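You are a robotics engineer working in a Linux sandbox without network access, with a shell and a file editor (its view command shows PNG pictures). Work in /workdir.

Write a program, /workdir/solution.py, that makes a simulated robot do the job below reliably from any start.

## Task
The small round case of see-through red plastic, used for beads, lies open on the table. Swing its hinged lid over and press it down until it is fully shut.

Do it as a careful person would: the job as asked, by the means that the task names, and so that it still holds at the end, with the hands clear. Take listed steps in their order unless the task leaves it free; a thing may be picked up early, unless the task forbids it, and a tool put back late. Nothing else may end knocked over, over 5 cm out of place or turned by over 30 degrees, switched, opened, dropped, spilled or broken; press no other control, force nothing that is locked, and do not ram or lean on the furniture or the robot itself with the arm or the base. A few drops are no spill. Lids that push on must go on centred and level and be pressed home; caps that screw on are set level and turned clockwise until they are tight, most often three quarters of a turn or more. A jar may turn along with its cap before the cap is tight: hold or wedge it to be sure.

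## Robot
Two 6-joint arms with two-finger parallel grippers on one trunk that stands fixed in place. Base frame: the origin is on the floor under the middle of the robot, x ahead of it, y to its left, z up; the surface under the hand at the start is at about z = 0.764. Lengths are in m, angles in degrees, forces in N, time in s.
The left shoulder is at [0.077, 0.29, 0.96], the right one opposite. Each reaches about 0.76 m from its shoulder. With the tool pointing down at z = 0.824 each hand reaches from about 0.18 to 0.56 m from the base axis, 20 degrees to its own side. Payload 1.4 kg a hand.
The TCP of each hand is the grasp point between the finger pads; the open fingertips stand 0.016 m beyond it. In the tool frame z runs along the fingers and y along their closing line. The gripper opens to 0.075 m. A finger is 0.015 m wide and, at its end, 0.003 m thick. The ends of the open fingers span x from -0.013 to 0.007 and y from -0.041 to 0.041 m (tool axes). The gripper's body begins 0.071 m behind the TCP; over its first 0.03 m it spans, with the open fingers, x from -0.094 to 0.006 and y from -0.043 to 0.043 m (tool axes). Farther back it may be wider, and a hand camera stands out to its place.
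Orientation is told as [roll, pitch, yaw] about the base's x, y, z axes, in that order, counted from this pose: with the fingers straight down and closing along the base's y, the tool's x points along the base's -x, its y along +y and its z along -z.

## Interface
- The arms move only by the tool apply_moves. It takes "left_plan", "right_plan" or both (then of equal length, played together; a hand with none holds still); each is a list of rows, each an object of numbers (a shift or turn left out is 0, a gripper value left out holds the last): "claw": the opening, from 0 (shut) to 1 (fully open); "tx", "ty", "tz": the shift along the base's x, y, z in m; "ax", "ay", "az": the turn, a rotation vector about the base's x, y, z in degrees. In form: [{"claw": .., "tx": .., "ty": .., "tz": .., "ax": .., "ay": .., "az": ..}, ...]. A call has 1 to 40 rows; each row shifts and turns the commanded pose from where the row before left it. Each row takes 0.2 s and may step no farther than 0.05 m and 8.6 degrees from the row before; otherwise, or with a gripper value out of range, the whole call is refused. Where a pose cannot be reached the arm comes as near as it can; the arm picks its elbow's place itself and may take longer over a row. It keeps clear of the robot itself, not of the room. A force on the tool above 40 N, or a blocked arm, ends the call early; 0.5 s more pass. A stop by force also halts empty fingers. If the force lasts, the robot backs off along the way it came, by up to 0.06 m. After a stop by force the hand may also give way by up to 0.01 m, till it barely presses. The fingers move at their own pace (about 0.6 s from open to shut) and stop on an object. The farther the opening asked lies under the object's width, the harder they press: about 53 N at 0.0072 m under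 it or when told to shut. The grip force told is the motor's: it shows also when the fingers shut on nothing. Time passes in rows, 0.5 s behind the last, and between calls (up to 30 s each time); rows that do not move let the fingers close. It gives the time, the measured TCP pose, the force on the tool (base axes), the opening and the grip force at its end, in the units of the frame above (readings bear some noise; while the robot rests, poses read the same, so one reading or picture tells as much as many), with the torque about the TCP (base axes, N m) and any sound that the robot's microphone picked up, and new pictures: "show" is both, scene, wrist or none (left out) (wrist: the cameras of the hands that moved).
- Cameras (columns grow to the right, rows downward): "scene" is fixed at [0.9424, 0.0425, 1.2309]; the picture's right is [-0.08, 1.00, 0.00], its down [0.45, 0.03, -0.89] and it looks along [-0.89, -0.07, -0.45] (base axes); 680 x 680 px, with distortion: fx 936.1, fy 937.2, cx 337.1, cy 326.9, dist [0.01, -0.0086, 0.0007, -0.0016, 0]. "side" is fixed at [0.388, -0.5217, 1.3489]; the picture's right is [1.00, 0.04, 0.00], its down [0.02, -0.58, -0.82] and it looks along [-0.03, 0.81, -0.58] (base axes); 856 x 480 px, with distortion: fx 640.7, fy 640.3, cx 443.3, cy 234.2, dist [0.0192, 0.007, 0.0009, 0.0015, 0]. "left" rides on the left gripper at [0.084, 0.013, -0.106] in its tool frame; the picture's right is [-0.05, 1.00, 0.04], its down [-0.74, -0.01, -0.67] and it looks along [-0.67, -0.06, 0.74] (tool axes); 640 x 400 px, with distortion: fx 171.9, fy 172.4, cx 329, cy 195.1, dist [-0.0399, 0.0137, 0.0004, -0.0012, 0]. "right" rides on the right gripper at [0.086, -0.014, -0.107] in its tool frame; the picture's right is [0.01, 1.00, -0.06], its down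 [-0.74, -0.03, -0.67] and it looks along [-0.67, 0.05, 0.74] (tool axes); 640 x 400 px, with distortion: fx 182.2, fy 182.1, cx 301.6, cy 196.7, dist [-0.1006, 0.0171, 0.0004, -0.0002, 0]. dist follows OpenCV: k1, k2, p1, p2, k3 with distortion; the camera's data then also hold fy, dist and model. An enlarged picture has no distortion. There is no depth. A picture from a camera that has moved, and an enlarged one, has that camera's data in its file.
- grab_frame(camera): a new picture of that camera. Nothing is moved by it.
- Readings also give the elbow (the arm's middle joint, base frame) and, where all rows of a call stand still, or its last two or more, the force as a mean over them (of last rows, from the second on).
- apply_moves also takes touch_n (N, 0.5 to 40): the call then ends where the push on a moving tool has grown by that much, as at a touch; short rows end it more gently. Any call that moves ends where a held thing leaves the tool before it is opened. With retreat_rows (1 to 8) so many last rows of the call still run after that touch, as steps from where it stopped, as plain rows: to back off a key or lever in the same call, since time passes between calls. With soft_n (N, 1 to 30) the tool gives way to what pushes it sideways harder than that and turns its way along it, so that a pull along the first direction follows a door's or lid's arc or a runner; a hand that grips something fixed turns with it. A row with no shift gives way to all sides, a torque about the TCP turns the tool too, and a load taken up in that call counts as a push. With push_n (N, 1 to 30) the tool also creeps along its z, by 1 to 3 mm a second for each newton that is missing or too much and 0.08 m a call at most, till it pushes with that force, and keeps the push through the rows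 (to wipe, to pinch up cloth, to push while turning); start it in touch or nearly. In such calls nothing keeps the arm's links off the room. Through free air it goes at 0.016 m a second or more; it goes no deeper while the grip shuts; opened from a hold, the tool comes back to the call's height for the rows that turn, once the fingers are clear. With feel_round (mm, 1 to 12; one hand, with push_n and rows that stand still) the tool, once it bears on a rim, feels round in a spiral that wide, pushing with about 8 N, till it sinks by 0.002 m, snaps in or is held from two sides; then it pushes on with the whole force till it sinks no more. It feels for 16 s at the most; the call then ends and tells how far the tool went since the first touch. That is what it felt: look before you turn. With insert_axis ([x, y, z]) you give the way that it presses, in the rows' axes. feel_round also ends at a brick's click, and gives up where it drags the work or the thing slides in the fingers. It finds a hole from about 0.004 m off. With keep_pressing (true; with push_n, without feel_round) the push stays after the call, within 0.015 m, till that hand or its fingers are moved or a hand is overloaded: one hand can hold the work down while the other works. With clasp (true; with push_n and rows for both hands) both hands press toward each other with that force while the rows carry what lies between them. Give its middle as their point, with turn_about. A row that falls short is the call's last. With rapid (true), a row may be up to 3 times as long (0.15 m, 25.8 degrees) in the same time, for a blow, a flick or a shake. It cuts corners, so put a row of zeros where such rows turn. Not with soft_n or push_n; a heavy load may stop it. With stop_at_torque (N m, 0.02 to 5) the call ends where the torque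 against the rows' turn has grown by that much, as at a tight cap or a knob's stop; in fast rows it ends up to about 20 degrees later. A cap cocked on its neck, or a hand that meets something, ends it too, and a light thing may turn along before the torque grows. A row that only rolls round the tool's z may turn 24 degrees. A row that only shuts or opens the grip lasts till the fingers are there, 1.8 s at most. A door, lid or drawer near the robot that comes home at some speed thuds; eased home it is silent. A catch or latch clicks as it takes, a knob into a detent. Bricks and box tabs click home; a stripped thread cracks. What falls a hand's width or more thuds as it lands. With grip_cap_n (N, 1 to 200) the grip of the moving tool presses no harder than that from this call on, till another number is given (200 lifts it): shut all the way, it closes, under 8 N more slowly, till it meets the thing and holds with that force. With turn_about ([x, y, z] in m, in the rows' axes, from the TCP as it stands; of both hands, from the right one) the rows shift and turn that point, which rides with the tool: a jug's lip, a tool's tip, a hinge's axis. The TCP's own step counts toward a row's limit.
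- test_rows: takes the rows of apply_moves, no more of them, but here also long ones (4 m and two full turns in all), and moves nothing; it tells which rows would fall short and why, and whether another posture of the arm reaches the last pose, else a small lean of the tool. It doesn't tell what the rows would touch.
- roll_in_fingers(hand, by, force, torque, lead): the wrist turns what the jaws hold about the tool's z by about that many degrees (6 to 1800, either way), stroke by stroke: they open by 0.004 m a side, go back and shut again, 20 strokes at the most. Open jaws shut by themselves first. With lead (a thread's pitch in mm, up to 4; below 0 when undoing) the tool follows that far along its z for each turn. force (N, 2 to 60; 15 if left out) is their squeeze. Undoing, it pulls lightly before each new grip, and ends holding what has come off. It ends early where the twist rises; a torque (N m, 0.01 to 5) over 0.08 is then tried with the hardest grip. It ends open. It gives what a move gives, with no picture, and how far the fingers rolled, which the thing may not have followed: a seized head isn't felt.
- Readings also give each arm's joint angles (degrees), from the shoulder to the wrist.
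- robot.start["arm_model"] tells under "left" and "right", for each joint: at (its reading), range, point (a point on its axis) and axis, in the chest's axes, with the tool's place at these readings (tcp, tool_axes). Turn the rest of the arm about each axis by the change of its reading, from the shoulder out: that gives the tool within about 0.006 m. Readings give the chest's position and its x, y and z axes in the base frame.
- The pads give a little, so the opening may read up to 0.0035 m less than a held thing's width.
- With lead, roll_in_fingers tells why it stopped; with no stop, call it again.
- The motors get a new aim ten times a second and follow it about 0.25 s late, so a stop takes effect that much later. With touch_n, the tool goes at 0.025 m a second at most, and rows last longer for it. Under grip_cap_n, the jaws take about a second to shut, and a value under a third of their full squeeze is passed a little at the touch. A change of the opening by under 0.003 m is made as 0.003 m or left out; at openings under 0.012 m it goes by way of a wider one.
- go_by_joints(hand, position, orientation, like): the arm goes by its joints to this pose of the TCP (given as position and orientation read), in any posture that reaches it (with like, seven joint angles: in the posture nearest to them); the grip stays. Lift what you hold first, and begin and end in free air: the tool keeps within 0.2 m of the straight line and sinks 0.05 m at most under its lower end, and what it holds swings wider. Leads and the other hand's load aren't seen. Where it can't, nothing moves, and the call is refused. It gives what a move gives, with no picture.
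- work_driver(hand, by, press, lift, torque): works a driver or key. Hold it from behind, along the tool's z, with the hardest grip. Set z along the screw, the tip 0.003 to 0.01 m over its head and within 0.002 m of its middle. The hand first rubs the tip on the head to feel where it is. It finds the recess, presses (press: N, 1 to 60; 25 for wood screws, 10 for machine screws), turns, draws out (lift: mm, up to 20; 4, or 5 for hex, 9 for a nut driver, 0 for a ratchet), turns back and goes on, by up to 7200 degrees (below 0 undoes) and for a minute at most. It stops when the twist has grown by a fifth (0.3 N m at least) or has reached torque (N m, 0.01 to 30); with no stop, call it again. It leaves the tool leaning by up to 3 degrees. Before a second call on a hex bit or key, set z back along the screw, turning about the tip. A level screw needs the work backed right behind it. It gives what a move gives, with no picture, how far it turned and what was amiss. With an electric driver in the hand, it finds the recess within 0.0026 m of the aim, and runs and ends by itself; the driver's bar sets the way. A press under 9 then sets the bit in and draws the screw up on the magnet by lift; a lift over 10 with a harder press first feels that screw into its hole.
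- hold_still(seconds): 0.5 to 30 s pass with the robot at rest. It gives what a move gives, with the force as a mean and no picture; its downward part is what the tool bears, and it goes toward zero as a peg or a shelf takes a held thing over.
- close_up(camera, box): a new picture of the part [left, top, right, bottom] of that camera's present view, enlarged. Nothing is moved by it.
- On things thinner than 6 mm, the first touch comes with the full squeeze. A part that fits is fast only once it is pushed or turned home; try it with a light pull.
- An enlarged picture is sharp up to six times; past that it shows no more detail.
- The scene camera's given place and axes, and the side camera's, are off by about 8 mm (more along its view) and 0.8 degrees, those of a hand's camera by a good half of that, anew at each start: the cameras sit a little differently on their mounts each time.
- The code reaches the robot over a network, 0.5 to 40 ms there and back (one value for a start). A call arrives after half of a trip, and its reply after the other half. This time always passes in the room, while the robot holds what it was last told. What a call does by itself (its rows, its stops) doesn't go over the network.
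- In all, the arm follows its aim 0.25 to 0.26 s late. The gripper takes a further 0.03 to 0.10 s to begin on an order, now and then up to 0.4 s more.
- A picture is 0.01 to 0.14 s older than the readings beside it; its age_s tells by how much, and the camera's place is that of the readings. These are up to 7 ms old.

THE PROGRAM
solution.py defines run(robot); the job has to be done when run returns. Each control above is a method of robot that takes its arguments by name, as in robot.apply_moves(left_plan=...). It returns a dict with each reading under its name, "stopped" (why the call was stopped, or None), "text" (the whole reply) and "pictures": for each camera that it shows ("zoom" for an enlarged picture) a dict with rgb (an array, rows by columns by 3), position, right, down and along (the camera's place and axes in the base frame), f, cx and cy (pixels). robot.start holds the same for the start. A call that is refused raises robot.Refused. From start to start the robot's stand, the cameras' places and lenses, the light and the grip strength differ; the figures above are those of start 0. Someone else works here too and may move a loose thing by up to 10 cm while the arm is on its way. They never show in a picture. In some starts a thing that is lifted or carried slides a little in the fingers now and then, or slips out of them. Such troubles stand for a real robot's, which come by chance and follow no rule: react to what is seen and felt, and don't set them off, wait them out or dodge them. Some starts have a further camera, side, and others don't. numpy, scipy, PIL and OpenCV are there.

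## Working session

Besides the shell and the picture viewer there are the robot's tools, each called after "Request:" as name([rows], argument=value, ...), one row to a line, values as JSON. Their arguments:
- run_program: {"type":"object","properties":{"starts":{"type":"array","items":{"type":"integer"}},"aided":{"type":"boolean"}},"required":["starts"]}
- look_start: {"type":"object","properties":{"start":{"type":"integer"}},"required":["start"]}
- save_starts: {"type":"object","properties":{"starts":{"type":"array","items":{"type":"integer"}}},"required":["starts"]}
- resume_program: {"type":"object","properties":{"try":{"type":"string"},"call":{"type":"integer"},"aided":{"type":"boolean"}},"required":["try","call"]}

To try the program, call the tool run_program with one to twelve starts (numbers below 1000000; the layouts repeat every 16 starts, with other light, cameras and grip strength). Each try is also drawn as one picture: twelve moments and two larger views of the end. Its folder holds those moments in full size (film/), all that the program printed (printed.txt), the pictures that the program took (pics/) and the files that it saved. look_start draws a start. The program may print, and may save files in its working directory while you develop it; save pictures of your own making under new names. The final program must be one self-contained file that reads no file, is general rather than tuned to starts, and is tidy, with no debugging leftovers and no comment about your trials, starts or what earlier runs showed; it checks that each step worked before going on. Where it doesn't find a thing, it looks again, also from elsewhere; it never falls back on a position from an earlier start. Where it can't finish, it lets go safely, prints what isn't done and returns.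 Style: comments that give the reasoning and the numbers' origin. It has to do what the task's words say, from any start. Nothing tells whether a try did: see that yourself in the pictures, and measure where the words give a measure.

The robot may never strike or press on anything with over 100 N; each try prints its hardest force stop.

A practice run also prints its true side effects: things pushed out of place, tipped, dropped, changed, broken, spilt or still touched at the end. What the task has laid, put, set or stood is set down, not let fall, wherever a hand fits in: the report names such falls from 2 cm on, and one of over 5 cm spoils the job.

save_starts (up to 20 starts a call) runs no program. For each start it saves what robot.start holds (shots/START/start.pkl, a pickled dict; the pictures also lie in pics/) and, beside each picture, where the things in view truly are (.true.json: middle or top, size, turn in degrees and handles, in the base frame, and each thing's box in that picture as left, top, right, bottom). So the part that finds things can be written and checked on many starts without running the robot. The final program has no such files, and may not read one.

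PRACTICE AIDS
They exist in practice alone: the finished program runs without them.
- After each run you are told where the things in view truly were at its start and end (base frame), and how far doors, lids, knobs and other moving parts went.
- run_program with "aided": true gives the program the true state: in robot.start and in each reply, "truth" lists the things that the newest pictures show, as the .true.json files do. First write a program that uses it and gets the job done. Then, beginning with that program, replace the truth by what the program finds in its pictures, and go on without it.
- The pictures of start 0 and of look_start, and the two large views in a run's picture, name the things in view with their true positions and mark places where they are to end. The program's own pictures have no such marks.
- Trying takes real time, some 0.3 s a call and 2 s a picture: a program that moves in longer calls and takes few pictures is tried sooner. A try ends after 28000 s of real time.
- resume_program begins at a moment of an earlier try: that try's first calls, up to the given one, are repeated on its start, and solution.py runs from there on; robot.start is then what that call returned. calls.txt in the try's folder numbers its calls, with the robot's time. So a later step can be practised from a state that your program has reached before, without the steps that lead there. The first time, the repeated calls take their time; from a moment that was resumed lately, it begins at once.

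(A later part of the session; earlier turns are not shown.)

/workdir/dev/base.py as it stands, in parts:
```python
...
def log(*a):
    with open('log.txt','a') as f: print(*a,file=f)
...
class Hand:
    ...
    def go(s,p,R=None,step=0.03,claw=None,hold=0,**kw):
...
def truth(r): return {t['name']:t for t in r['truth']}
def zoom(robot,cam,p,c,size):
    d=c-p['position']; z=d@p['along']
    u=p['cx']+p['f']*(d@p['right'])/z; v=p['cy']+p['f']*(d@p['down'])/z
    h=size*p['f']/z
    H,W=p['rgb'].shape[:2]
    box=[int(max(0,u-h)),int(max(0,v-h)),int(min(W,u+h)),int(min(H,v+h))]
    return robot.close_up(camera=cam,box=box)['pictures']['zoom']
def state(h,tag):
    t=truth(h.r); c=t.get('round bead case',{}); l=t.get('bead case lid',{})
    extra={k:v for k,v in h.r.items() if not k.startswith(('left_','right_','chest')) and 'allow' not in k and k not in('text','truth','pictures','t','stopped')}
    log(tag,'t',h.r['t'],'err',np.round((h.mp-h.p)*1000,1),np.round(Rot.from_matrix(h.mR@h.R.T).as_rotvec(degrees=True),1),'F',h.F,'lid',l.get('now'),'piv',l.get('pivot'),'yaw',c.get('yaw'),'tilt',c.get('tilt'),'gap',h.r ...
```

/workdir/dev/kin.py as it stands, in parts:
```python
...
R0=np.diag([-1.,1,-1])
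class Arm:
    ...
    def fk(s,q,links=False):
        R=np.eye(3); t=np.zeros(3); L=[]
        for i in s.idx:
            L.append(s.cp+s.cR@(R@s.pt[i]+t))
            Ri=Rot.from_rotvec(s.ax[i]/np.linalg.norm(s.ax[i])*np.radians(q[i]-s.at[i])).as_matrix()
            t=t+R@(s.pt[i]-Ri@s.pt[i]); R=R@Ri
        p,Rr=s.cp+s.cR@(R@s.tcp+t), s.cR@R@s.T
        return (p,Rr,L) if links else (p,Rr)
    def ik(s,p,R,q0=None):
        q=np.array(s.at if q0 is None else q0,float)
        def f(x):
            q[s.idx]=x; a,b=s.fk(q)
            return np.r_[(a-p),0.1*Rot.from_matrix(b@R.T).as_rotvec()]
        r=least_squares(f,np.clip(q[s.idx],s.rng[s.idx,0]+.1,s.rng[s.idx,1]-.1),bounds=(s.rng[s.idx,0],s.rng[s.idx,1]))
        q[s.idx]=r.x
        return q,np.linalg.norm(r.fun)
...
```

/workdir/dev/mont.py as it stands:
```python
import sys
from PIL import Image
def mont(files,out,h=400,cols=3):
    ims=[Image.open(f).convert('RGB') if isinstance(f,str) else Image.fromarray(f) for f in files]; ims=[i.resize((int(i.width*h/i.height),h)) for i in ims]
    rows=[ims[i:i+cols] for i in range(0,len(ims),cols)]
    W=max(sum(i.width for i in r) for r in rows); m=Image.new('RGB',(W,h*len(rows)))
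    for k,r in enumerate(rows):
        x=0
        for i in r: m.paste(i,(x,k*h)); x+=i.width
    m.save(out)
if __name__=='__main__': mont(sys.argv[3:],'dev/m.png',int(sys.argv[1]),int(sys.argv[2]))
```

View /workdir/dev/m.png

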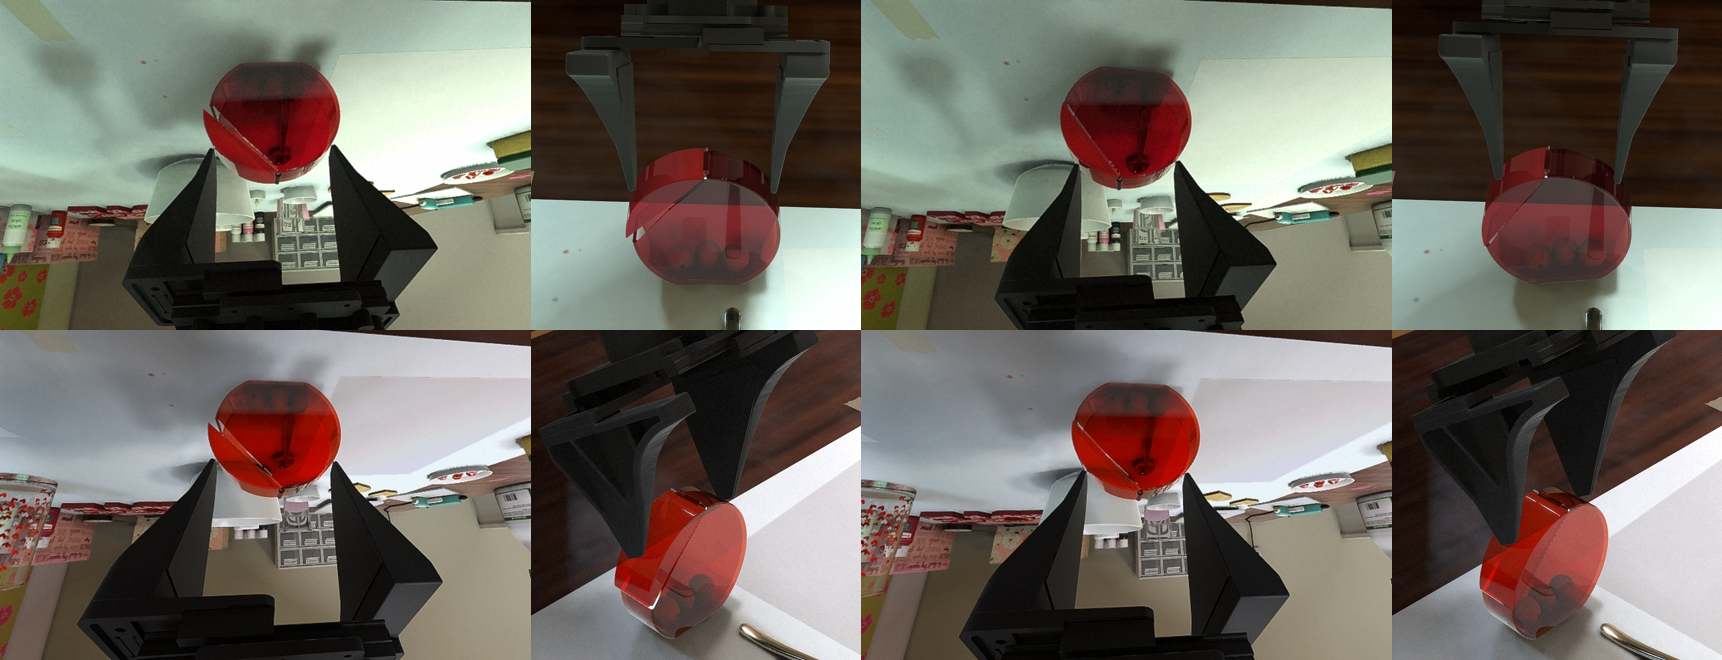

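```bash
cd /workdir; cat > dev/ident.py <<'EOF'
import sys; sys.path.insert(0,'dev')
from kin import *
np.set_printoptions(precision=2,suppress=True,linewidth=200)
for s in (0,7):
    st=pickle.load(open(f'shots/{s}/start.pkl','rb')); a=Arm(st,'right')
    E=[];T=[];D=[]
    prev=None
    for n,(side,p,R,r) in enumerate(pickle.load(open(f'runs/005_start{s}/rec.pkl','rb'))):
        if side!='right' or r['stopped']: continue
        q=np.array(r['right_joint angles']); mp=np.array(r['right_position']); mR=Rot.from_euler('xyz',r['right_orientation'],degrees=True).as_matrix()@R0
        qm,_=a.ik(mp,mR,q); qc,_=a.ik(p,R,q); pp,RR=a.fk(q)
        J=np.zeros((6,6))
        for k,i in enumerate(a.idx):
            qq=q.copy(); qq[i]+=.01; x,y=a.fk(qq); J[:,k]=np.r_[x-pp,Rot.from_matrix(y@RR.T).as_rotvec()]/np.radians(.01)
        tau=J.T@np.r_[r['right_force'],r['right_moment']]
        e=(qm-qc)[a.idx]; E.append(np.radians(e)); T.append(tau); D.append(np.linalg.norm(pp-mp))
        if s==7 and n<12 and prev is not None: print('dq',(qc-prev)[a.idx],'e',e,'tau',tau)
        prev=qc
    E=np.array(E);T=np.array(T)
    print('K',(E*T).sum(0)/(E*E).sum(0),'fk err mm',max(D)*1000)
np.set_printoptions(precision=3)
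for s in range(0,16,2):
    st=pickle.load(open(f'shots/{s}/start.pkl','rb'))
    o=[]
    for side in ('left','right'):
        mp=np.array(st[side+'_position']); mR=Rot.from_euler('xyz',st[side+'_orientation'],degrees=True).as_matrix()@R0
        p=st['pictures'][side]; o+=[mR.T@(p['position']-mp),mR.T@p['along'],p['f']]
    print(s,*o)
EOF
python3 dev/ident.py
```

```text
K [38.07 53.27 70.66 -0.11  7.42  6.42] fk err mm 0.91584979293861
dq [ -1.81  17.03 -31.65  13.95  -0.83  -1.75] e [ 0.05 -0.22 -0.68  0.55  0.23  0.01] tau [-0.48  1.3   3.22  2.88  0.18 -0.27]
dq [ 0.    0.48  9.4  -9.88  0.    0.  ] e [ 0.12 -0.53 -1.04  0.98  0.27  0.06] tau [ 0.7  -1.78 -1.87 -0.98 -0.07  0.11]
dq [-4.17 -7.45 13.36 -7.35 -1.99 -3.94] e [ 0.24  0.75 -0.09  0.36  0.39  0.41] tau [ 0.37 -0.3  -1.68 -1.37 -0.13  0.19]
dq [-1.   -0.32  4.81 -4.81 -0.49 -0.93] e [0.26 0.51 0.08 0.22 0.48 0.43] tau [-0.17 -0.85 -1.38 -0.79  0.1   0.04]
dq [ 0.7   2.06  0.08 -1.92  0.34  0.65] e [-0.12 -1.13  0.49 -0.04  0.11 -0.15] tau [-0.31 -0.74 -0.68 -0.22  0.15 -0.07]
dq [ 0.2   1.67  1.24 -2.85  0.1   0.18] e [-0.23 -1.39  0.07  0.46  0.21 -0.23] tau [-0.42 -1.04 -0.13  0.33  0.18 -0.13]
dq [-0.   -2.8  -4.11  6.91 -0.   -0.  ] e [-0.13  0.59  1.24 -0.83  0.19 -0.16] tau [-0.05  1.27  0.8   0.13 -0.07  0.01]
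dq [ 1.54  2.69 -3.46  1.28  0.75  1.45] e [-0.26 -0.94  0.93 -0.74 -0.35 -0.38] tau [-0.16  0.59  0.36  0.01 -0.01  0.01]
dq [ 0.    3.02  4.31 -7.33  0.    0.  ] e [-0.2  -0.83  0.03  0.18 -0.34 -0.36] tau [-0.2  -0.98 -0.21  0.23  0.1  -0.08]
dq [-0.    0.27  0.26 -0.53 -0.   -0.  ] e [-0.19 -0.92  0.16  0.13 -0.37 -0.28] tau [ 0.29 -0.82 -0.3   0.09 -0.07 -0.03]
K [50.9  55.94 11.15  3.48  5.92 14.63] fk err mm 0.9473410805362221
0 [ 0.083  0.015 -0.106] [-0.674 -0.056  0.737] 171.9 [ 0.086 -0.014 -0.106] [-0.669  0.051  0.741] 182.2
2 [ 0.079  0.013 -0.103] [-0.65  -0.011  0.76 ] 158.1 [ 0.089 -0.01  -0.106] [-0.575  0.005  0.818] 155.7
4 [ 0.082  0.003 -0.103] [-0.656 -0.096  0.748] 192.5 [ 0.079 -0.005 -0.102] [-0.623  0.05   0.78 ] 180.7
6 [ 0.082  0.004 -0.105] [-0.638  0.005  0.77 ] 218.6 [ 0.085 -0.004 -0.102] [-0.664  0.117  0.739] 156.7
8 [ 0.086  0.003 -0.106] [-0.661 -0.096  0.744] 215.9 [ 0.088 -0.006 -0.105] [-0.635  0.038  0.772] 202.9
10 [ 0.081  0.015 -0.103] [-0.632  0.002  0.775] 211.3 [ 0.085 -0.013 -0.104] [-0.608  0.105  0.787] 187.2
12 [ 0.085  0.005 -0.104] [-0.553  0.021  0.833] 183.1 [ 0.08  -0.005 -0.102] [-0.636  0.084  0.767] 256.9
14 [ 0.082  0.012 -0.103] [-0.637 -0.12   0.762] 205.3 [ 0.08  -0.01  -0.101] [-0.658  0.052  0.751] 199.2
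```

```bash
cd /workdir; cat dev/base.py > solution.py; cat >> solution.py <<'EOF'
K=np.array([80,80,80,10,10,10.])
def loaded(arm,p,R,F,q0):
    q,e=arm.ik(p,R,q0)
    J=np.zeros((3,6))
    pp,RR=arm.fk(q); t0=pp+RR[:,2]*0.016
    for k,i in enumerate(arm.idx):
        qq=q.copy(); qq[i]+=0.01; a,b=arm.fk(qq); J[:,k]=(a+b[:,2]*0.016-t0)/np.radians(0.01)
    q[arm.idx]+=np.degrees(J.T@F/K)
    return arm.fk(q)
def run(robot):
    t=truth(robot.start); piv=np.array(t['bead case lid']['pivot'])
    side,other=('left','right') if piv[1]>0 else ('right','left')
    L=Hand(robot,other); h=Hand(robot,side); arm=Arm(robot.start,side)
    cam=robot.start['pictures'][side]; mount={k:h.mR.T@(cam[k]-(h.mp if k=='position' else 0)) for k in ('position','right','down','along')}
    P={}
    def snap(tag,c,size):
        p=dict(cam); p.update({k:h.mR@v+(h.mp if k=='position' else 0) for k,v in mount.items()})
        P[tag]=(side,zoom(robot,side,p,c,size),{k:v for k,v in h.r.items() if k!='pictures'}); pickle.dump(P,open('snaps.pkl','wb'))
    L.go([0.27,0.28 if other=='left' else -0.28,1.0]); state(L,'park')
    up=np.array([0,0,1.])
    def upd(r):
        nonlocal piv,a,u,R,tip
        t=truth(r); piv=np.array(t['bead case lid']['pivot'])
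        a=-np.array(t['bead case lid']['axis']); a/=np.linalg.norm(a); u=np.cross(a,up)
        R=Rot.from_euler('yz',[-40,np.degrees(np.arctan2(a[1],a[0]))],degrees=True).as_matrix()@R0
        tip=R@np.array([0.004,0,0.016])
    a=u=R=tip=None; upd(L.r)
    def to(uu,zz,aa=0,**kw): return h.go(piv+a*aa+u*uu+up*zz-tip,R,**kw)
    to(0,0.10,-0.07); state(h,'far'); upd(h.r); snap('far',piv,0.11)
    to(0.005,0.085); state(h,'over'); upd(h.r); to(0.005,0.085)
    to(0.005,0.033,step=0.015); state(h,'behind'); snap('behind',piv,0.075)
    for uu,zz in [(0.0375+0.012,0.035),(0.0375+0.024,0.022),(0.0375+0.024,0.005)]:
        r=to(uu,zz,step=0.005); state(h,'sweep')
    to(0.06,0.04,step=0.01); upd(h.r)
    to(0.0,0.035,step=0.01); state(h,'back'); snap('back',piv,0.075)
    to(0.0,-0.02,step=0.005); state(h,'down')
    for i in range(8):
        if h.mp[2]-h.p[2]>0.012: break
        to(0,-0.024-0.004*i); state(h,i)
    p=h.mp.copy(); snap('touch',piv-up*0.02,0.06)
    aa,b=loaded(arm,p,R,np.array([0,0,-8]),h.r[side+'_joint angles'])
    r=h.go(aa,b,step=0.005,hold=4); state(h,f'F8'); log('  moved',(h.mp-p)*1000,r.get(side+'_mean force'))
    for g in (0.0715,0.068,0.0645,0.061):
        r=h.go(h.p,claw=g/0.075,hold=2); state(h,f'g{g}')
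        if 'heard' in r: break
    h.go(h.p,claw=1,hold=1); state(h,'open')
    h.go(p,R,step=0.005); state(h,'unload')
    to(0.0,0.04,step=0.01); state(h,'up'); snap('end',piv-up*0.02,0.07)
EOF
```

```text
(no output)
```

Request:
run_program(starts=[17,18,19,20,22,24,25,26,27,28,29,31], aided=true)

```text
start 17: the program ran to its end; ended at 31 s after 25 calls; force stops 0; side effects: none; picture: runs/006_start17/film.png
truly, at the start (base frame, m): bead case lid middle [0.541, 0.012, 0.864], turned to 130.0 degrees (shut 0.0, open 130.0); round bead case middle [0.541, 0.01, 0.793], turned -89.0 degrees; wooden bead middle [0.541, -0.006, 0.765], turned -79.0 degrees; white paper sheet middle [0.653, 0.172, 0.754], its own corners [[0.506, 0.27, 0.754], [0.521, 0.055, 0.754], [0.8, 0.074, 0.754], [0.784, 0.29, 0.754]], 100% lying open; teaspoon middle [0.64, 0.032, 0.761], turned 3.0 degrees; sponge middle [0.585, 0.346, 0.77]; white paper strip middle [0.568, -0.364, 0.754], its own corners [[0.512, -0.224, 0.754], [0.498, -0.499, 0.754], [0.623, -0.505, 0.754], [0.637, -0.23, 0.754]], 100% lying open
truly, at the end (base frame, m): bead case lid middle [0.548, 0.005, 0.864], turned to 129.4 degrees (shut 0.0, open 130.0); round bead case middle [0.548, 0.004, 0.793], turned -82.0 degrees; wooden bead middle [0.552, -0.011, 0.765], turned -112.0 degrees; teaspoon middle [0.64, 0.032, 0.761], turned 3.0 degrees; white paper sheet middle [0.653, 0.172, 0.754], its own corners [[0.506, 0.27, 0.754], [0.521, 0.055, 0.754], [0.8, 0.074, 0.754], [0.784, 0.29, 0.754]], 100% lying open; gem bowl middle [0.748, -0.083, 0.793], turned -110.0 degrees; sponge middle [0.585, 0.346, 0.77]; paint dish middle [0.87, 0.053, 0.767], turned -112.0 degrees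; LED tea light middle [0.881, -0.11, 0.771], turned -47.0 degrees; white paper strip middle [0.568, -0.364, 0.754], its own corners [[0.512, -0.224, 0.754], [0.498, -0.499, 0.754], [0.623, -0.505, 0.754], [0.637, -0.23, 0.754]], 100% lying open; large wooden heart middle [0.868, 0.179, 0.757], turned -66.0 degrees; heart print vase middle [0.745, -0.323, 0.827], turned -80.0 degrees; LED tea light middle [0.93, -0.052, 0.771], turned -75.0 degrees; flat back gem middle [0.792, 0.348, 0.761], turned -61.0 degrees; flat back gem middle [0.778, 0.37, 0.761], turned 124.0 degrees
truly, parts that move: bead case lid turns from 0 (shut) to 130 (open) degrees: 130 at the start, 128.4 to 130 on the way, 129.4 at the end

start 18: the program ran to its end; ended at 31 s after 24 calls; force stops 0; side effects: none; picture: runs/006_start18/film.png
truly, at the start (base frame, m): bead case lid middle [0.542, -0.078, 0.863], turned to 121.1 degrees (shut 0.0, open 130.0); round bead case middle [0.543, -0.075, 0.792], turned -96.0 degrees; white paper strip middle [0.523, -0.45, 0.753], its own corners [[0.486, -0.303, 0.753], [0.438, -0.574, 0.753], [0.561, -0.596, 0.753], [0.609, -0.325, 0.753]], 100% lying open; sponge middle [0.561, 0.259, 0.769]
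truly, at the end (base frame, m): bead case lid middle [0.539, -0.099, 0.812], turned to -0.0 degrees (shut 0.0, open 130.0); round bead case middle [0.542, -0.074, 0.792], turned -98.0 degrees; teaspoon middle [0.644, -0.065, 0.76], turned -4.0 degrees; white paper sheet middle [0.674, 0.072, 0.753], its own corners [[0.54, 0.188, 0.753], [0.529, -0.028, 0.753], [0.807, -0.043, 0.753], [0.819, 0.173, 0.753]], 100% lying open; gem bowl middle [0.744, -0.16, 0.792], turned -101.0 degrees; sponge middle [0.561, 0.259, 0.769]; paint dish middle [0.901, -0.01, 0.767], turned -123.0 degrees; white paper strip middle [0.523, -0.45, 0.753], its own corners [[0.486, -0.303, 0.753], [0.438, -0.574, 0.753], [0.561, -0.596, 0.753], [0.609, -0.325, 0.753]], 100% lying open; LED tea light middle [0.912, -0.125, 0.771], turned -94.0 degrees; plywood gift tag middle [0.598, 0.408, 0.755], turned -50.0 degrees; flat back gem middle [0.796, 0.248, 0.76], turned 144.0 degrees; flat back gem middle [0.816, 0.232, 0.76], turned -41.0 degrees
truly, parts that move: bead case lid turns from 0 (shut) to 130 (open) degrees: 121.1 at the start, -0 to 121.1 on the way, -0 at the end

start 19: the program ran to its end; ended at 31 s after 25 calls; force stops 0; side effects: none; picture: runs/006_start19/film.png
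truly, at the start (base frame, m): bead case lid middle [0.506, 0.068, 0.875], turned to 118.8 degrees (shut 0.0, open 130.0); round bead case middle [0.506, 0.072, 0.805], turned -83.0 degrees; sponge middle [0.474, 0.423, 0.782]; white paper sheet middle [0.601, 0.245, 0.766], its own corners [[0.445, 0.327, 0.766], [0.482, 0.115, 0.766], [0.757, 0.162, 0.766], [0.72, 0.375, 0.766]], 100% lying open; teaspoon middle [0.603, 0.104, 0.773], turned 9.0 degrees; plywood gift tag middle [0.427, 0.556, 0.768], turned -131.0 degrees; white paper strip middle [0.57, -0.298, 0.766], its own corners [[0.501, -0.164, 0.766], [0.514, -0.438, 0.766], [0.639, -0.432, 0.766], [0.626, -0.157, 0.766]], 100% lying open
truly, at the end (base frame, m): bead case lid middle [0.506, 0.048, 0.825], turned to -0.0 degrees (shut 0.0, open 130.0); round bead case middle [0.51, 0.073, 0.805], turned -99.0 degrees; teaspoon middle [0.603, 0.104, 0.773], turned 9.0 degrees; white paper sheet middle [0.601, 0.245, 0.766], its own corners [[0.445, 0.327, 0.766], [0.482, 0.115, 0.766], [0.757, 0.162, 0.766], [0.72, 0.375, 0.766]], 100% lying open; gem bowl middle [0.731, 0.008, 0.805], turned -96.0 degrees; paint dish middle [0.809, 0.161, 0.779], turned -105.0 degrees; white paper strip middle [0.57, -0.298, 0.766], its own corners [[0.501, -0.164, 0.766], [0.514, -0.438, 0.766], [0.639, -0.432, 0.766], [0.626, -0.157, 0.766]], 100% lying open; sponge middle [0.474, 0.423, 0.782]; LED tea light middle [0.91, 0.11, 0.784], turned -77.0 degrees
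truly, parts that move: bead case lid turns from 0 (shut) to 130 (open) degrees: 118.8 at the start, -0 to 118.8 on the way, -0 at the end

start 20: the program ran to its end; ended at 31 s after 25 calls; force stops 0; side effects: none; picture: runs/006_start20/film.png
truly, at the start (base frame, m): bead case lid middle [0.482, -0.029, 0.869], turned to 117.6 degrees (shut 0.0, open 130.0); round bead case middle [0.482, -0.023, 0.799], turned -90.0 degrees; sponge middle [0.49, 0.325, 0.776]; white paper sheet middle [0.599, 0.136, 0.76], its own corners [[0.454, 0.237, 0.76], [0.464, 0.022, 0.76], [0.743, 0.034, 0.76], [0.733, 0.25, 0.76]], 100% lying open; white paper strip middle [0.499, -0.399, 0.76], its own corners [[0.448, -0.257, 0.76], [0.426, -0.531, 0.76], [0.551, -0.541, 0.76], [0.572, -0.266, 0.76]], 100% lying open; teaspoon middle [0.582, -0.004, 0.767], turned 2.0 degrees; plywood gift tag middle [0.483, 0.43, 0.761], turned -72.0 degrees; gem bowl middle [0.697, -0.086, 0.799], turned -92.0 degrees
truly, at the end (base frame, m): bead case lid middle [0.483, -0.046, 0.818], turned to -0.0 degrees (shut 0.0, open 130.0); round bead case middle [0.483, -0.02, 0.799], turned -88.0 degrees; teaspoon middle [0.582, -0.004, 0.767], turned 2.0 degrees; white paper sheet middle [0.599, 0.136, 0.76], its own corners [[0.454, 0.237, 0.76], [0.464, 0.022, 0.76], [0.743, 0.034, 0.76], [0.733, 0.25, 0.76]], 100% lying open; gem bowl middle [0.697, -0.086, 0.799], turned -92.0 degrees; sponge middle [0.49, 0.325, 0.776]; plywood gift tag middle [0.483, 0.43, 0.761], turned -72.0 degrees; paint dish middle [0.828, 0.033, 0.773], turned -71.0 degrees; white paper strip middle [0.499, -0.399, 0.76], its own corners [[0.448, -0.257, 0.76], [0.426, -0.531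, 0.76], [0.551, -0.541, 0.76], [0.572, -0.266, 0.76]], 100% lying open; large wooden heart middle [0.824, 0.152, 0.763], turned -38.0 degrees; flat back gem middle [0.709, 0.304, 0.766], turned -50.0 degrees; flat back gem middle [0.691, 0.323, 0.766], turned 135.0 degrees; flat back gem middle [0.737, 0.312, 0.766], turned -13.0 degrees; gem tray middle [0.717, 0.33, 0.766], turned -93.0 degrees; ink pad lid middle [0.491, 0.601, 0.776], turned to -0.0 degrees (shut 0.0, open 180.0); flat back gem middle [0.699, 0.348, 0.766], turned 98.0 degrees
truly, parts that move: bead case lid turns from 0 (shut) to 130 (open) degrees: 117.6 at the start, -0 to 117.6 on the way, -0 at the end; ink pad lid turns from 0 (shut) to 180 (open) degrees: -0 at the start, -0 to -0 on the way, -0 at the end

start 22: the program ran to its end; ended at 32 s after 25 calls; force stops 0; side effects: bead case is still touched; bead case lid is still touched; picture: runs/006_start22/film.png
truly, at the start (base frame, m): bead case lid middle [0.514, -0.025, 0.87], turned to 115.0 degrees (shut 0.0, open 130.0); round bead case middle [0.514, -0.018, 0.8], turned -96.0 degrees; white paper sheet middle [0.645, 0.13, 0.761], its own corners [[0.511, 0.244, 0.761], [0.5, 0.029, 0.761], [0.779, 0.015, 0.761], [0.789, 0.231, 0.761]], 100% lying open; teaspoon middle [0.616, -0.008, 0.768], turned -4.0 degrees; white paper strip middle [0.497, -0.392, 0.761], its own corners [[0.456, -0.247, 0.761], [0.415, -0.519, 0.761], [0.539, -0.537, 0.761], [0.579, -0.265, 0.761]], 100% lying open; sponge middle [0.586, 0.336, 0.777]
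truly, at the end (base frame, m): bead case lid middle [0.506, -0.047, 0.867], turned to 0.6 degrees (shut 0.0, open 130.0); round bead case middle [0.508, -0.023, 0.846], turned -95.0 degrees; teaspoon middle [0.616, -0.008, 0.768], turned -4.0 degrees; white paper sheet middle [0.645, 0.13, 0.761], its own corners [[0.511, 0.244, 0.761], [0.5, 0.029, 0.761], [0.779, 0.015, 0.761], [0.789, 0.231, 0.761]], 100% lying open; gem bowl middle [0.714, -0.117, 0.8], turned -77.0 degrees; LED tea light middle [0.831, -0.066, 0.779], turned -58.0 degrees; paint dish middle [0.843, 0.072, 0.775], turned -145.0 degrees; sponge middle [0.586, 0.336, 0.777]; white paper strip middle [0.497, -0.392, 0.761], its own corners [[0.456, -0.247, 0.761], [0.415, -0.519, 0.761], [0.539, -0.537, 0.761], [0.579, -0.265, 0.761]], 100% lying open; plywood gift tag middle [0.54, 0.446, 0.763], turned -124.0 degrees; heart print vase middle [0.646, -0.436, 0.834], turned -77.0 degrees; large wooden heart middle [0.877, 0.178, 0.764], turned -87.0 degrees
truly, parts that move: bead case lid turns from 0 (shut) to 130 (open) degrees: 115 at the start, 0.6 to 115 on the way, 0.6 at the end

start 24: the program ran to its end; ended at 29 s after 24 calls; force stops 0; side effects: none; picture: runs/006_start24/film.png
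truly, at the start (base frame, m): bead case lid middle [0.459, -0.025, 0.872], turned to 130.0 degrees (shut 0.0, open 130.0); round bead case middle [0.459, -0.027, 0.801], turned -96.0 degrees; wooden bead middle [0.461, -0.011, 0.773], turned -87.0 degrees; wooden bead middle [0.458, -0.026, 0.773], turned -86.0 degrees; wooden bead middle [0.458, -0.042, 0.773], turned -86.0 degrees; white paper strip middle [0.44, -0.402, 0.763], its own corners [[0.402, -0.256, 0.763], [0.354, -0.526, 0.763], [0.477, -0.548, 0.763], [0.525, -0.277, 0.763]], 100% lying open; white paper sheet middle [0.59, 0.12, 0.763], its own corners [[0.457, 0.235, 0.763], [0.445, 0.02, 0.763], [0.724, 0.005, 0.763], [0.735, 0.221, 0.763]], 100% lying open; teaspoon middle [0.561, -0.017, 0.77], turned -4.0 degrees; gem bowl middle [0.643, -0.128, 0.802], turned -104.0 degrees; heart print vase middle [0.605, -0.392, 0.835], turned -94.0 degrees; sponge middle [0.585, 0.314, 0.779]
truly, at the end (base frame, m): bead case lid middle [0.457, -0.05, 0.821], turned to -0.0 degrees (shut 0.0, open 130.0); round bead case middle [0.459, -0.026, 0.801], turned -96.0 degrees; teaspoon middle [0.561, -0.017, 0.77], turned -4.0 degrees; white paper sheet middle [0.59, 0.12, 0.763], its own corners [[0.457, 0.235, 0.763], [0.445, 0.02, 0.763], [0.724, 0.005, 0.763], [0.735, 0.221, 0.763]], 100% lying open; gem bowl middle [0.643, -0.128, 0.802], turned -104.0 degrees; plywood gift tag middle [0.48, 0.425, 0.764], turned -119.0 degrees; sponge middle [0.585, 0.314, 0.779]; paint dish middle [0.82, 0.005, 0.776], turned -110.0 degrees; white paper strip middle [0.44, -0.402, 0.763], its own corners [[0.402, -0.256, 0.763], [0.354, -0.526, 0.763], [0.477, -0.548, 0.763], [0.525, -0.277, 0.763]], 100% lying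 open; heart print vase middle [0.605, -0.392, 0.835], turned -94.0 degrees; large wooden heart middle [0.821, 0.122, 0.765], turned -71.0 degrees
truly, parts that move: bead case lid turns from 0 (shut) to 130 (open) degrees: 130 at the start, -0 to 130 on the way, -0 at the end

start 25: the program ran to its end; ended at 32 s after 25 calls; force stops 0; side effects: bead case is still touched; bead case lid is still touched; picture: runs/006_start25/film.png
truly, at the start (base frame, m): bead case lid middle [0.501, 0.043, 0.879], turned to 130.0 degrees (shut 0.0, open 130.0); round bead case middle [0.501, 0.042, 0.808], turned -90.0 degrees; white paper strip middle [0.52, -0.333, 0.769], its own corners [[0.468, -0.192, 0.769], [0.448, -0.466, 0.769], [0.573, -0.475, 0.769], [0.593, -0.201, 0.769]], 100% lying open; white paper sheet middle [0.617, 0.202, 0.769], its own corners [[0.472, 0.303, 0.769], [0.483, 0.087, 0.769], [0.762, 0.101, 0.769], [0.751, 0.316, 0.769]], 100% lying open; teaspoon middle [0.601, 0.062, 0.776], turned 2.0 degrees; sponge middle [0.563, 0.407, 0.785]
truly, at the end (base frame, m): bead case lid middle [0.494, 0.02, 0.876], turned to -0.0 degrees (shut 0.0, open 130.0); round bead case middle [0.495, 0.046, 0.857], turned -91.0 degrees; teaspoon middle [0.601, 0.062, 0.776], turned 2.0 degrees; white paper sheet middle [0.617, 0.202, 0.769], its own corners [[0.472, 0.303, 0.769], [0.483, 0.087, 0.769], [0.762, 0.101, 0.769], [0.751, 0.316, 0.769]], 100% lying open; gem bowl middle [0.721, -0.009, 0.808], turned -90.0 degrees; paint dish middle [0.807, 0.1, 0.782], turned -57.0 degrees; white paper strip middle [0.52, -0.333, 0.769], its own corners [[0.468, -0.192, 0.769], [0.448, -0.466, 0.769], [0.573, -0.475, 0.769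], [0.593, -0.201, 0.769]], 100% lying open; LED tea light middle [0.788, -0.104, 0.787], turned -35.0 degrees; sponge middle [0.563, 0.407, 0.785]; flat back gem middle [0.736, 0.368, 0.776], turned 138.0 degrees; paint brush middle [0.578, -0.502, 0.773], turned 6.0 degrees; string art plaque middle [0.579, -0.589, 0.927], turned 173.0 degrees; gem tray middle [0.762, 0.376, 0.776], turned -90.0 degrees; flat back gem middle [0.783, 0.359, 0.776], turned -10.0 degrees; flat back gem middle [0.743, 0.393, 0.776], turned 101.0 degrees
truly, parts that move: bead case lid turns from 0 (shut) to 130 (open) degrees: 130 at the start, -0 to 130 on the way, -0 at the end

start 26: the program ran to its end; ended at 30 s after 24 calls; force stops 0; side effects: none; picture: runs/006_start26/film.png
truly, at the start (base frame, m): bead case lid middle [0.474, -0.049, 0.871], turned to 125.0 degrees (shut 0.0, open 130.0); round bead case middle [0.474, -0.048, 0.8], turned -93.0 degrees; wooden bead middle [0.474, -0.064, 0.772], turned -83.0 degrees; white paper sheet middle [0.597, 0.106, 0.761], its own corners [[0.457, 0.214, 0.761], [0.458, -0.002, 0.761], [0.737, -0.002, 0.761], [0.736, 0.214, 0.761]], 100% lying open; sponge middle [0.542, 0.32, 0.778]; teaspoon middle [0.575, -0.033, 0.768], turned -1.0 degrees; white paper strip middle [0.476, -0.424, 0.761], its own corners [[0.43, -0.28, 0.761], [0.398, -0.553, 0.761], [0.522, -0.568, 0.761], [0.554, -0.295, 0.761]], 100% lying open; gem bowl middle [0.679, -0.158, 0.801], turned -65.0 degrees; plywood gift tag middle [0.495, 0.434, 0.763], turned -135.0 degrees
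truly, at the end (base frame, m): bead case lid middle [0.476, -0.095, 0.871], turned to 127.3 degrees (shut 0.0, open 130.0); round bead case middle [0.476, -0.094, 0.8], turned -74.0 degrees; wooden bead middle [0.482, -0.109, 0.772], turned -129.0 degrees; teaspoon middle [0.575, -0.033, 0.768], turned -1.0 degrees; gem bowl middle [0.679, -0.158, 0.801], turned -65.0 degrees; white paper sheet middle [0.597, 0.106, 0.761], its own corners [[0.457, 0.214, 0.761], [0.458, -0.002, 0.761], [0.737, -0.002, 0.761], [0.736, 0.214, 0.761]], 100% lying open; sponge middle [0.542, 0.32, 0.778]; plywood gift tag middle [0.495, 0.434, 0.763], turned -135.0 degrees; white paper strip middle [0.476, -0.424, 0.761], its own corners [[0.43, -0.28, 0.761], [0.398, -0.553, 0.761], [0.522, -0.568, 0.761], [0.554, -0.295, 0.761]], 100% lying open; paint dish middle [0.819, -0.014, 0.775], turned -92.0 degrees; heart print vase middle [0.679, -0.393, 0.834], turned -93.0 degrees; LED tea light middle [0.836, -0.183, 0.779], turned -105.0 degrees; large wooden heart middle [0.806, 0.111, 0.764], turned -84.0 degrees; LED tea light middle [0.885, -0.115, 0.779], turned -72.0 degrees; ink pad lid middle [0.508, 0.576, 0.778], turned to -0.0 degrees (shut 0.0, open 180.0); ink pad middle [0.509, 0.576, 0.768], turned -93.0 degrees
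truly, parts that move: bead case lid turns from 0 (shut) to 130 (open) degrees: 125 at the start, 109.7 to 127.3 on the way, 127.3 at the end; ink pad lid turns from 0 (shut) to 180 (open) degrees: -0 at the start, -0 to -0 on the way, -0 at the end

start 27: the program ran to its end; ended at 32 s after 24 calls; force stops 0; side effects: none; picture: runs/006_start27/film.png
truly, at the start (base frame, m): bead case lid middle [0.52, -0.01, 0.864], turned to 116.7 degrees (shut 0.0, open 130.0); round bead case middle [0.52, -0.004, 0.794], turned -92.0 degrees; sponge middle [0.517, 0.358, 0.771]; white paper sheet middle [0.639, 0.153, 0.755], its own corners [[0.497, 0.258, 0.755], [0.503, 0.042, 0.755], [0.781, 0.049, 0.755], [0.776, 0.265, 0.755]], 100% lying open; white paper strip middle [0.53, -0.379, 0.755], its own corners [[0.481, -0.236, 0.755], [0.455, -0.51, 0.755], [0.579, -0.522, 0.755], [0.606, -0.248, 0.755]], 100% lying open; teaspoon middle [0.621, 0.014, 0.762], turned 0.0 degrees
truly, at the end (base frame, m): bead case lid middle [0.517, -0.028, 0.814], turned to -0.0 degrees (shut 0.0, open 130.0); round bead case middle [0.517, -0.003, 0.794], turned -91.0 degrees; teaspoon middle [0.621, 0.014, 0.762], turned 0.0 degrees; gem bowl middle [0.718, -0.074, 0.794], turned -85.0 degrees; white paper sheet middle [0.639, 0.153, 0.755], its own corners [[0.497, 0.258, 0.755], [0.503, 0.042, 0.755], [0.781, 0.049, 0.755], [0.776, 0.265, 0.755]], 100% lying open; sponge middle [0.517, 0.358, 0.771]; paint dish middle [0.857, 0.084, 0.768], turned -47.0 degrees; white paper strip middle [0.53, -0.379, 0.755], its own corners [[0.481, -0.236, 0.755], [0.455, -0.51, 0.755], [0.579, -0.522, 0.755], [0.606, -0.248, 0.755]], 100% lying open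; heart print vase middle [0.722, -0.341, 0.828], turned -84.0 degrees; LED tea light middle [0.916, 0.022, 0.772], turned -129.0 degrees; large wooden heart middle [0.876, 0.203, 0.758], turned -133.0 degrees; plywood gift tag middle [0.589, 0.479, 0.756], turned -120.0 degrees
truly, parts that move: bead case lid turns from 0 (shut) to 130 (open) degrees: 116.7 at the start, -0 to 116.7 on the way, -0 at the end

start 28: the program ran to its end; ended at 30 s after 24 calls; force stops 0; side effects: none; picture: runs/006_start28/film.png
truly, at the start (base frame, m): bead case lid middle [0.455, -0.046, 0.866], turned to 125.0 degrees (shut 0.0, open 130.0); round bead case middle [0.456, -0.044, 0.795], turned -96.0 degrees; white paper sheet middle [0.587, 0.103, 0.756], its own corners [[0.453, 0.218, 0.756], [0.442, 0.002, 0.756], [0.72, -0.012, 0.756], [0.732, 0.203, 0.756]], 100% lying open; teaspoon middle [0.557, -0.035, 0.763], turned -4.0 degrees; white paper strip middle [0.437, -0.419, 0.756], its own corners [[0.399, -0.273, 0.756], [0.351, -0.544, 0.756], [0.474, -0.566, 0.758], [0.522, -0.295, 0.756]], 100% lying open; sponge middle [0.548, 0.341, 0.772]; plywood gift tag middle [0.491, 0.435, 0.757], turned -93.0 degrees; gem bowl middle [0.654, -0.134, 0.795], turned -65.0 degrees
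truly, at the end (base frame, m): bead case lid middle [0.452, -0.069, 0.815], turned to -0.0 degrees (shut 0.0, open 130.0); round bead case middle [0.454, -0.044, 0.795], turned -94.0 degrees; teaspoon middle [0.557, -0.035, 0.763], turned -4.0 degrees; white paper sheet middle [0.587, 0.103, 0.756], its own corners [[0.453, 0.218, 0.756], [0.442, 0.002, 0.756], [0.72, -0.012, 0.756], [0.732, 0.203, 0.756]], 100% lying open; gem bowl middle [0.654, -0.134, 0.795], turned -65.0 degrees; paint dish middle [0.771, -0.041, 0.769], turned -149.0 degrees; plywood gift tag middle [0.491, 0.435, 0.757], turned -93.0 degrees; sponge middle [0.548, 0.341, 0.772]; white paper strip middle [0.437, -0.419, 0.756], its own corners [[0.399, -0.273, 0.756], [0.351, -0.544, 0.756], [0.474, -0.566, 0.758], [0.522, -0.295, 0.756]], 100% lying open; LED tea light middle [0.867, -0.08, 0.773], turned -76.0 degrees; flat back gem middle [0.718, 0.284, 0.763], turned 161.0 degrees
truly, parts that move: bead case lid turns from 0 (shut) to 130 (open) degrees: 125 at the start, -0 to 125 on the way, -0 at the end

start 29: the program ran to its end; ended at 30 s after 24 calls; force stops 0; side effects: none; picture: runs/006_start29/film.png
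truly, at the start (base frame, m): bead case lid middle [0.474, 0.067, 0.877], turned to 119.2 degrees (shut 0.0, open 130.0); round bead case middle [0.474, 0.071, 0.806], turned -89.0 degrees; wooden bead middle [0.475, 0.055, 0.778], turned -79.0 degrees; wooden bead middle [0.472, 0.071, 0.778], turned -78.0 degrees; wooden bead middle [0.474, 0.087, 0.778], turned -80.0 degrees; white paper strip middle [0.503, -0.303, 0.768], its own corners [[0.447, -0.163, 0.768], [0.435, -0.438, 0.768], [0.56, -0.444, 0.768], [0.572, -0.169, 0.768]], 100% lying open; white paper sheet middle [0.585, 0.234, 0.768], its own corners [[0.438, 0.331, 0.768], [0.454, 0.115, 0.768], [0.733, 0.137, 0.768], [0.716, 0.352, 0.768]], 100% lying open; teaspoon middle [0.574, 0.094, 0.774], turned 3.0 degrees; sponge middle [0.494, 0.446, 0.784]; gem bowl middle [0.666, 0.001, 0.807], turned -114.0 degrees
truly, at the end (base frame, m): bead case lid middle [0.473, 0.046, 0.826], turned to -0.0 degrees (shut 0.0, open 130.0); round bead case middle [0.473, 0.071, 0.806], turned -89.0 degrees; wooden bead middle [0.471, 0.071, 0.778], turned -79.0 degrees; wooden bead middle [0.473, 0.087, 0.778], turned -82.0 degrees; wooden bead middle [0.474, 0.055, 0.778], turned -79.0 degrees; teaspoon middle [0.574, 0.094, 0.774], turned 3.0 degrees; gem bowl middle [0.666, 0.001, 0.807], turned -114.0 degrees; white paper sheet middle [0.585, 0.234, 0.768], its own corners [[0.438, 0.331, 0.768], [0.454, 0.115, 0.768], [0.733, 0.137, 0.768], [0.716, 0.352, 0.768]], 100% lying open; white paper strip middle [0.503, -0.303, 0.768], its own corners [[0.447, -0.163, 0.768], [0.435, -0.438, 0.768], [0.56, -0.444, 0.768], [0.572, -0.169, 0.768]], 100% lying open; paint dish middle [0.777, 0.168, 0.781],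 turned -70.0 degrees; sponge middle [0.494, 0.446, 0.784]; LED tea light middle [0.835, -0.048, 0.785], turned -55.0 degrees; LED tea light middle [0.859, 0.028, 0.785], turned -90.0 degrees; string art plaque middle [0.569, -0.558, 0.925], turned 174.0 degrees; large wooden heart middle [0.789, 0.322, 0.77], turned -117.0 degrees; butterfly box flap middle [0.593, -0.513, 0.823], turned to -0.0 degrees (shut 0.0, open 95.0)
truly, parts that move: bead case lid turns from 0 (shut) to 130 (open) degrees: 119.2 at the start, -0 to 119.2 on the way, -0 at the end; butterfly box flap turns from 0 (shut) to 95 (open) degrees: -0 at the start, -0 to -0 on the way, -0 at the end

start 31: the program ran to its end; ended at 31 s after 24 calls; force stops 0; side effects: none; picture: runs/006_start31/film.png
truly, at the start (base frame, m): bead case lid middle [0.512, -0.012, 0.875], turned to 130.0 degrees (shut 0.0, open 130.0); round bead case middle [0.512, -0.014, 0.804], turned -92.0 degrees; white paper strip middle [0.519, -0.389, 0.766], its own corners [[0.468, -0.247, 0.766], [0.445, -0.521, 0.766], [0.57, -0.531, 0.766], [0.593, -0.257, 0.766]], 100% lying open; sponge middle [0.542, 0.331, 0.782]; white paper sheet middle [0.632, 0.143, 0.766], its own corners [[0.49, 0.248, 0.766], [0.495, 0.032, 0.766], [0.774, 0.038, 0.766], [0.769, 0.254, 0.766]], 100% lying open; teaspoon middle [0.619, -0.018, 0.772], turned 8.0 degrees
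truly, at the end (base frame, m): bead case lid middle [0.506, -0.037, 0.824], turned to -0.0 degrees (shut 0.0, open 130.0); round bead case middle [0.506, -0.012, 0.804], turned -91.0 degrees; teaspoon middle [0.619, -0.018, 0.772], turned 8.0 degrees; white paper sheet middle [0.632, 0.143, 0.766], its own corners [[0.49, 0.248, 0.766], [0.495, 0.032, 0.766], [0.774, 0.038, 0.766], [0.769, 0.254, 0.766]], 100% lying open; gem bowl middle [0.698, -0.119, 0.805], turned -62.0 degrees; LED tea light middle [0.806, -0.054, 0.783], turned -121.0 degrees; paint dish middle [0.82, 0.045, 0.779], turned -37.0 degrees; sponge middle [0.542, 0.331, 0.782]; plywood gift tag middle [0.496, 0.469, 0.767], turned -110.0 degrees; white paper strip middle [0.519, -0.389, 0.766], its own corners [[0.468, -0.247, 0.766], [0.445, -0.521, 0.766], [0.57, -0.531, 0.766], [0.593, -0.257, 0.766]], 100% lying open; LED tea light middle [0.885, -0.032, 0.783], turned -102.0 degrees; heart print vase middle [0.713, -0.349, 0.838], turned -83.0 degrees
truly, parts that move: bead case lid turns from 0 (shut) to 130 (open) degrees: 130 at the start, -0 to 130 on the way, -0 at the end
```

```bash
cd /workdir; for s in 17 18 19 20 22 24 25 26 27 28 29 31; do echo -n "$s: "; grep -E '^(F8|g0|open|unload)' runs/006_start$s/log.txt | sed -E 's/ t .*lid/ lid/; s/piv.*tilt/tilt/' | tr '\n' '|'; grep moved runs/006_start$s/log.txt; done; python3 - <<'EOF'
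import sys,pickle; sys.path.insert(0,'dev')
from mont import mont
L=[]
for s,tags in ((17,('far','behind','touch')),(26,('far','behind','back')),(22,('back','touch','end')),(25,('far','touch','end'))):
    P=pickle.load(open(f'runs/006_start{s}/snaps.pkl','rb'))
    L+=[P[t][1]['rgb'] for t in tags]
mont(L,'dev/m.png',330,3)
EOF
```

```text
17: F8 lid 128.4 tilt 1 gap 0.075 0.0 |g0.0715 lid 130.0 tilt 1 gap 0.0711 0.2 |g0.068 lid 130.0 tilt 2 gap 0.0677 11.3 |g0.0645 lid 129.4 tilt 0 gap 0.0648 0.1 {'stopped in row 2 (left hand)': 'the held thing left the tool; the commanded pose is now the measured one'}|g0.061 lid 129.4 tilt 0 gap 0.0608 0.1 |open lid 129.4 tilt 0 gap 0.0748 0.2 |unload lid 129.4 tilt 0 gap 0.0748 0.1 |  moved [-12.8   5.2 -16.2] [-4.53, 3.15, 5.33]
18: F8 lid 3.9 tilt 1 gap 0.075 0.5 |g0.0715 lid 3.3 tilt 1 gap 0.0738 15.5 |g0.068 lid 0.3 tilt 1 gap 0.0711 24.6 {'heard': 'click'}|open lid -0.0 tilt 5 gap 0.075 0.1 |unload lid -0.0 tilt 0 gap 0.075 0.1 |  moved [-4.6 -2.3 -6.9] [-2.18, -1.58, 5.97]
19: F8 lid 3.4 tilt 2 gap 0.0749 0.0 |g0.0715 lid 0.4 tilt 2 gap 0.0724 8.0 {'heard': 'click'}|open lid -0.0 tilt 0 gap 0.0749 0.0 |unload lid -0.0 tilt 4 gap 0.0749 0.0 |  moved [-8.7  5.2 -9.8] [-3.44, 2.43, 5.62]
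20: F8 lid 3.9 tilt 0 gap 0.075 0.3 |g0.0715 lid 3.1 tilt 1 gap 0.0737 14.7 |g0.068 lid -0.0 tilt 0 gap 0.071 21.5 {'heard': 'click'}|open lid -0.0 tilt 0 gap 0.075 0.3 |unload lid -0.0 tilt 1 gap 0.075 0.1 |  moved [-5.3 -4.  -8.3] [-1.29, -1.39, 5.62]
22: F8 lid 3.9 tilt 0 gap 0.0749 0.0 |g0.0715 lid 0.7 tilt 0 gap 0.0725 7.1 {'heard': 'click'}|open lid 0.6 tilt 0 gap 0.0749 0.0 |unload lid 0.6 tilt 0 gap 0.0749 0.0 |  moved [-1.9 -0.8 -2. ] [-0.15, -0.14, 7.02]
24: F8 lid 3.6 tilt 2 gap 0.0749 0.3 |g0.0715 lid -0.0 tilt 0 gap 0.0725 0.0 {'heard': 'click', 'stopped in row 3 (right hand)': 'the held thing left the tool; the commanded pose is now the measured one'}|open lid -0.0 tilt 0 gap 0.0725 0.1 |unload lid -0.0 tilt 0 gap 0.0725 0.3 |  moved [-6.4 -6.4 -9.3] [-2.2, -2.05, 6.17]
25: F8 lid 3.7 tilt 2 gap 0.075 0.1 |g0.0715 lid 0.9 tilt 1 gap 0.0728 15.6 |g0.068 lid -0.0 tilt 0 gap 0.0711 30.9 {'heard': 'click'}|open lid -0.0 tilt 0 gap 0.075 0.0 |unload lid -0.0 tilt 1 gap 0.075 0.3 |  moved [-2.6  1.  -3.6] [-2.1, 1.34, 6.48]
26: F8 lid 112.0 tilt 0 gap 0.075 0.0 |g0.0715 lid 120.6 tilt 0 gap 0.0701 0.1 |g0.068 lid 120.7 tilt 0 gap 0.067 0.1 |g0.0645 lid 124.9 tilt 0 gap 0.064 0.1 |g0.061 lid 126.9 tilt 0 gap 0.0611 0.0 |open lid 126.9 tilt 0 gap 0.075 0.0 |unload lid 127.0 tilt 0 gap 0.075 0.2 |  moved [-28.4 -13.2 -32.6] [-1.66, -1.39, 1.53]
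27: F8 lid 3.9 tilt 0 gap 0.075 0.4 |g0.0715 lid 3.0 tilt 0 gap 0.0737 19.8 |g0.068 lid -0.0 tilt 0 gap 0.0711 22.8 {'heard': 'click'}|open lid -0.0 tilt 0 gap 0.075 0.7 |unload lid -0.0 tilt 0 gap 0.075 0.1 |  moved [-4.6 -4.5 -8.7] [-1.77, -1.97, 6.17]
28: F8 lid 3.7 tilt 1 gap 0.0751 0.4 |g0.0715 lid 2.8 tilt 1 gap 0.0736 15.7 |g0.068 lid -0.0 tilt 0 gap 0.0709 25.8 {'heard': 'click'}|open lid -0.0 tilt 0 gap 0.0751 0.0 |unload lid -0.0 tilt 0 gap 0.0751 0.0 |  moved [-5.5 -4.5 -8.4] [-1.71, -1.33, 5.69]
29: F8 lid 3.0 tilt 0 gap 0.0751 0.5 |g0.0715 lid -0.0 tilt 0 gap 0.0724 6.8 {'heard': 'click'}|open lid -0.0 tilt 0 gap 0.0751 0.2 |unload lid -0.0 tilt 0 gap 0.0751 0.5 |  moved [-1.9  0.1 -2.4] [-1.37, 1.03, 6.55]
31: F8 lid 3.3 tilt 1 gap 0.075 0.1 |g0.0715 lid -0.0 tilt 0 gap 0.0697 46.2 {'heard': 'click'}|open lid -0.0 tilt 0 gap 0.075 0.7 |unload lid -0.0 tilt 5 gap 0.075 0.4 |  moved [-4.3 -4.6 -8.8] [-3.5, -3.15, 5.76]
```

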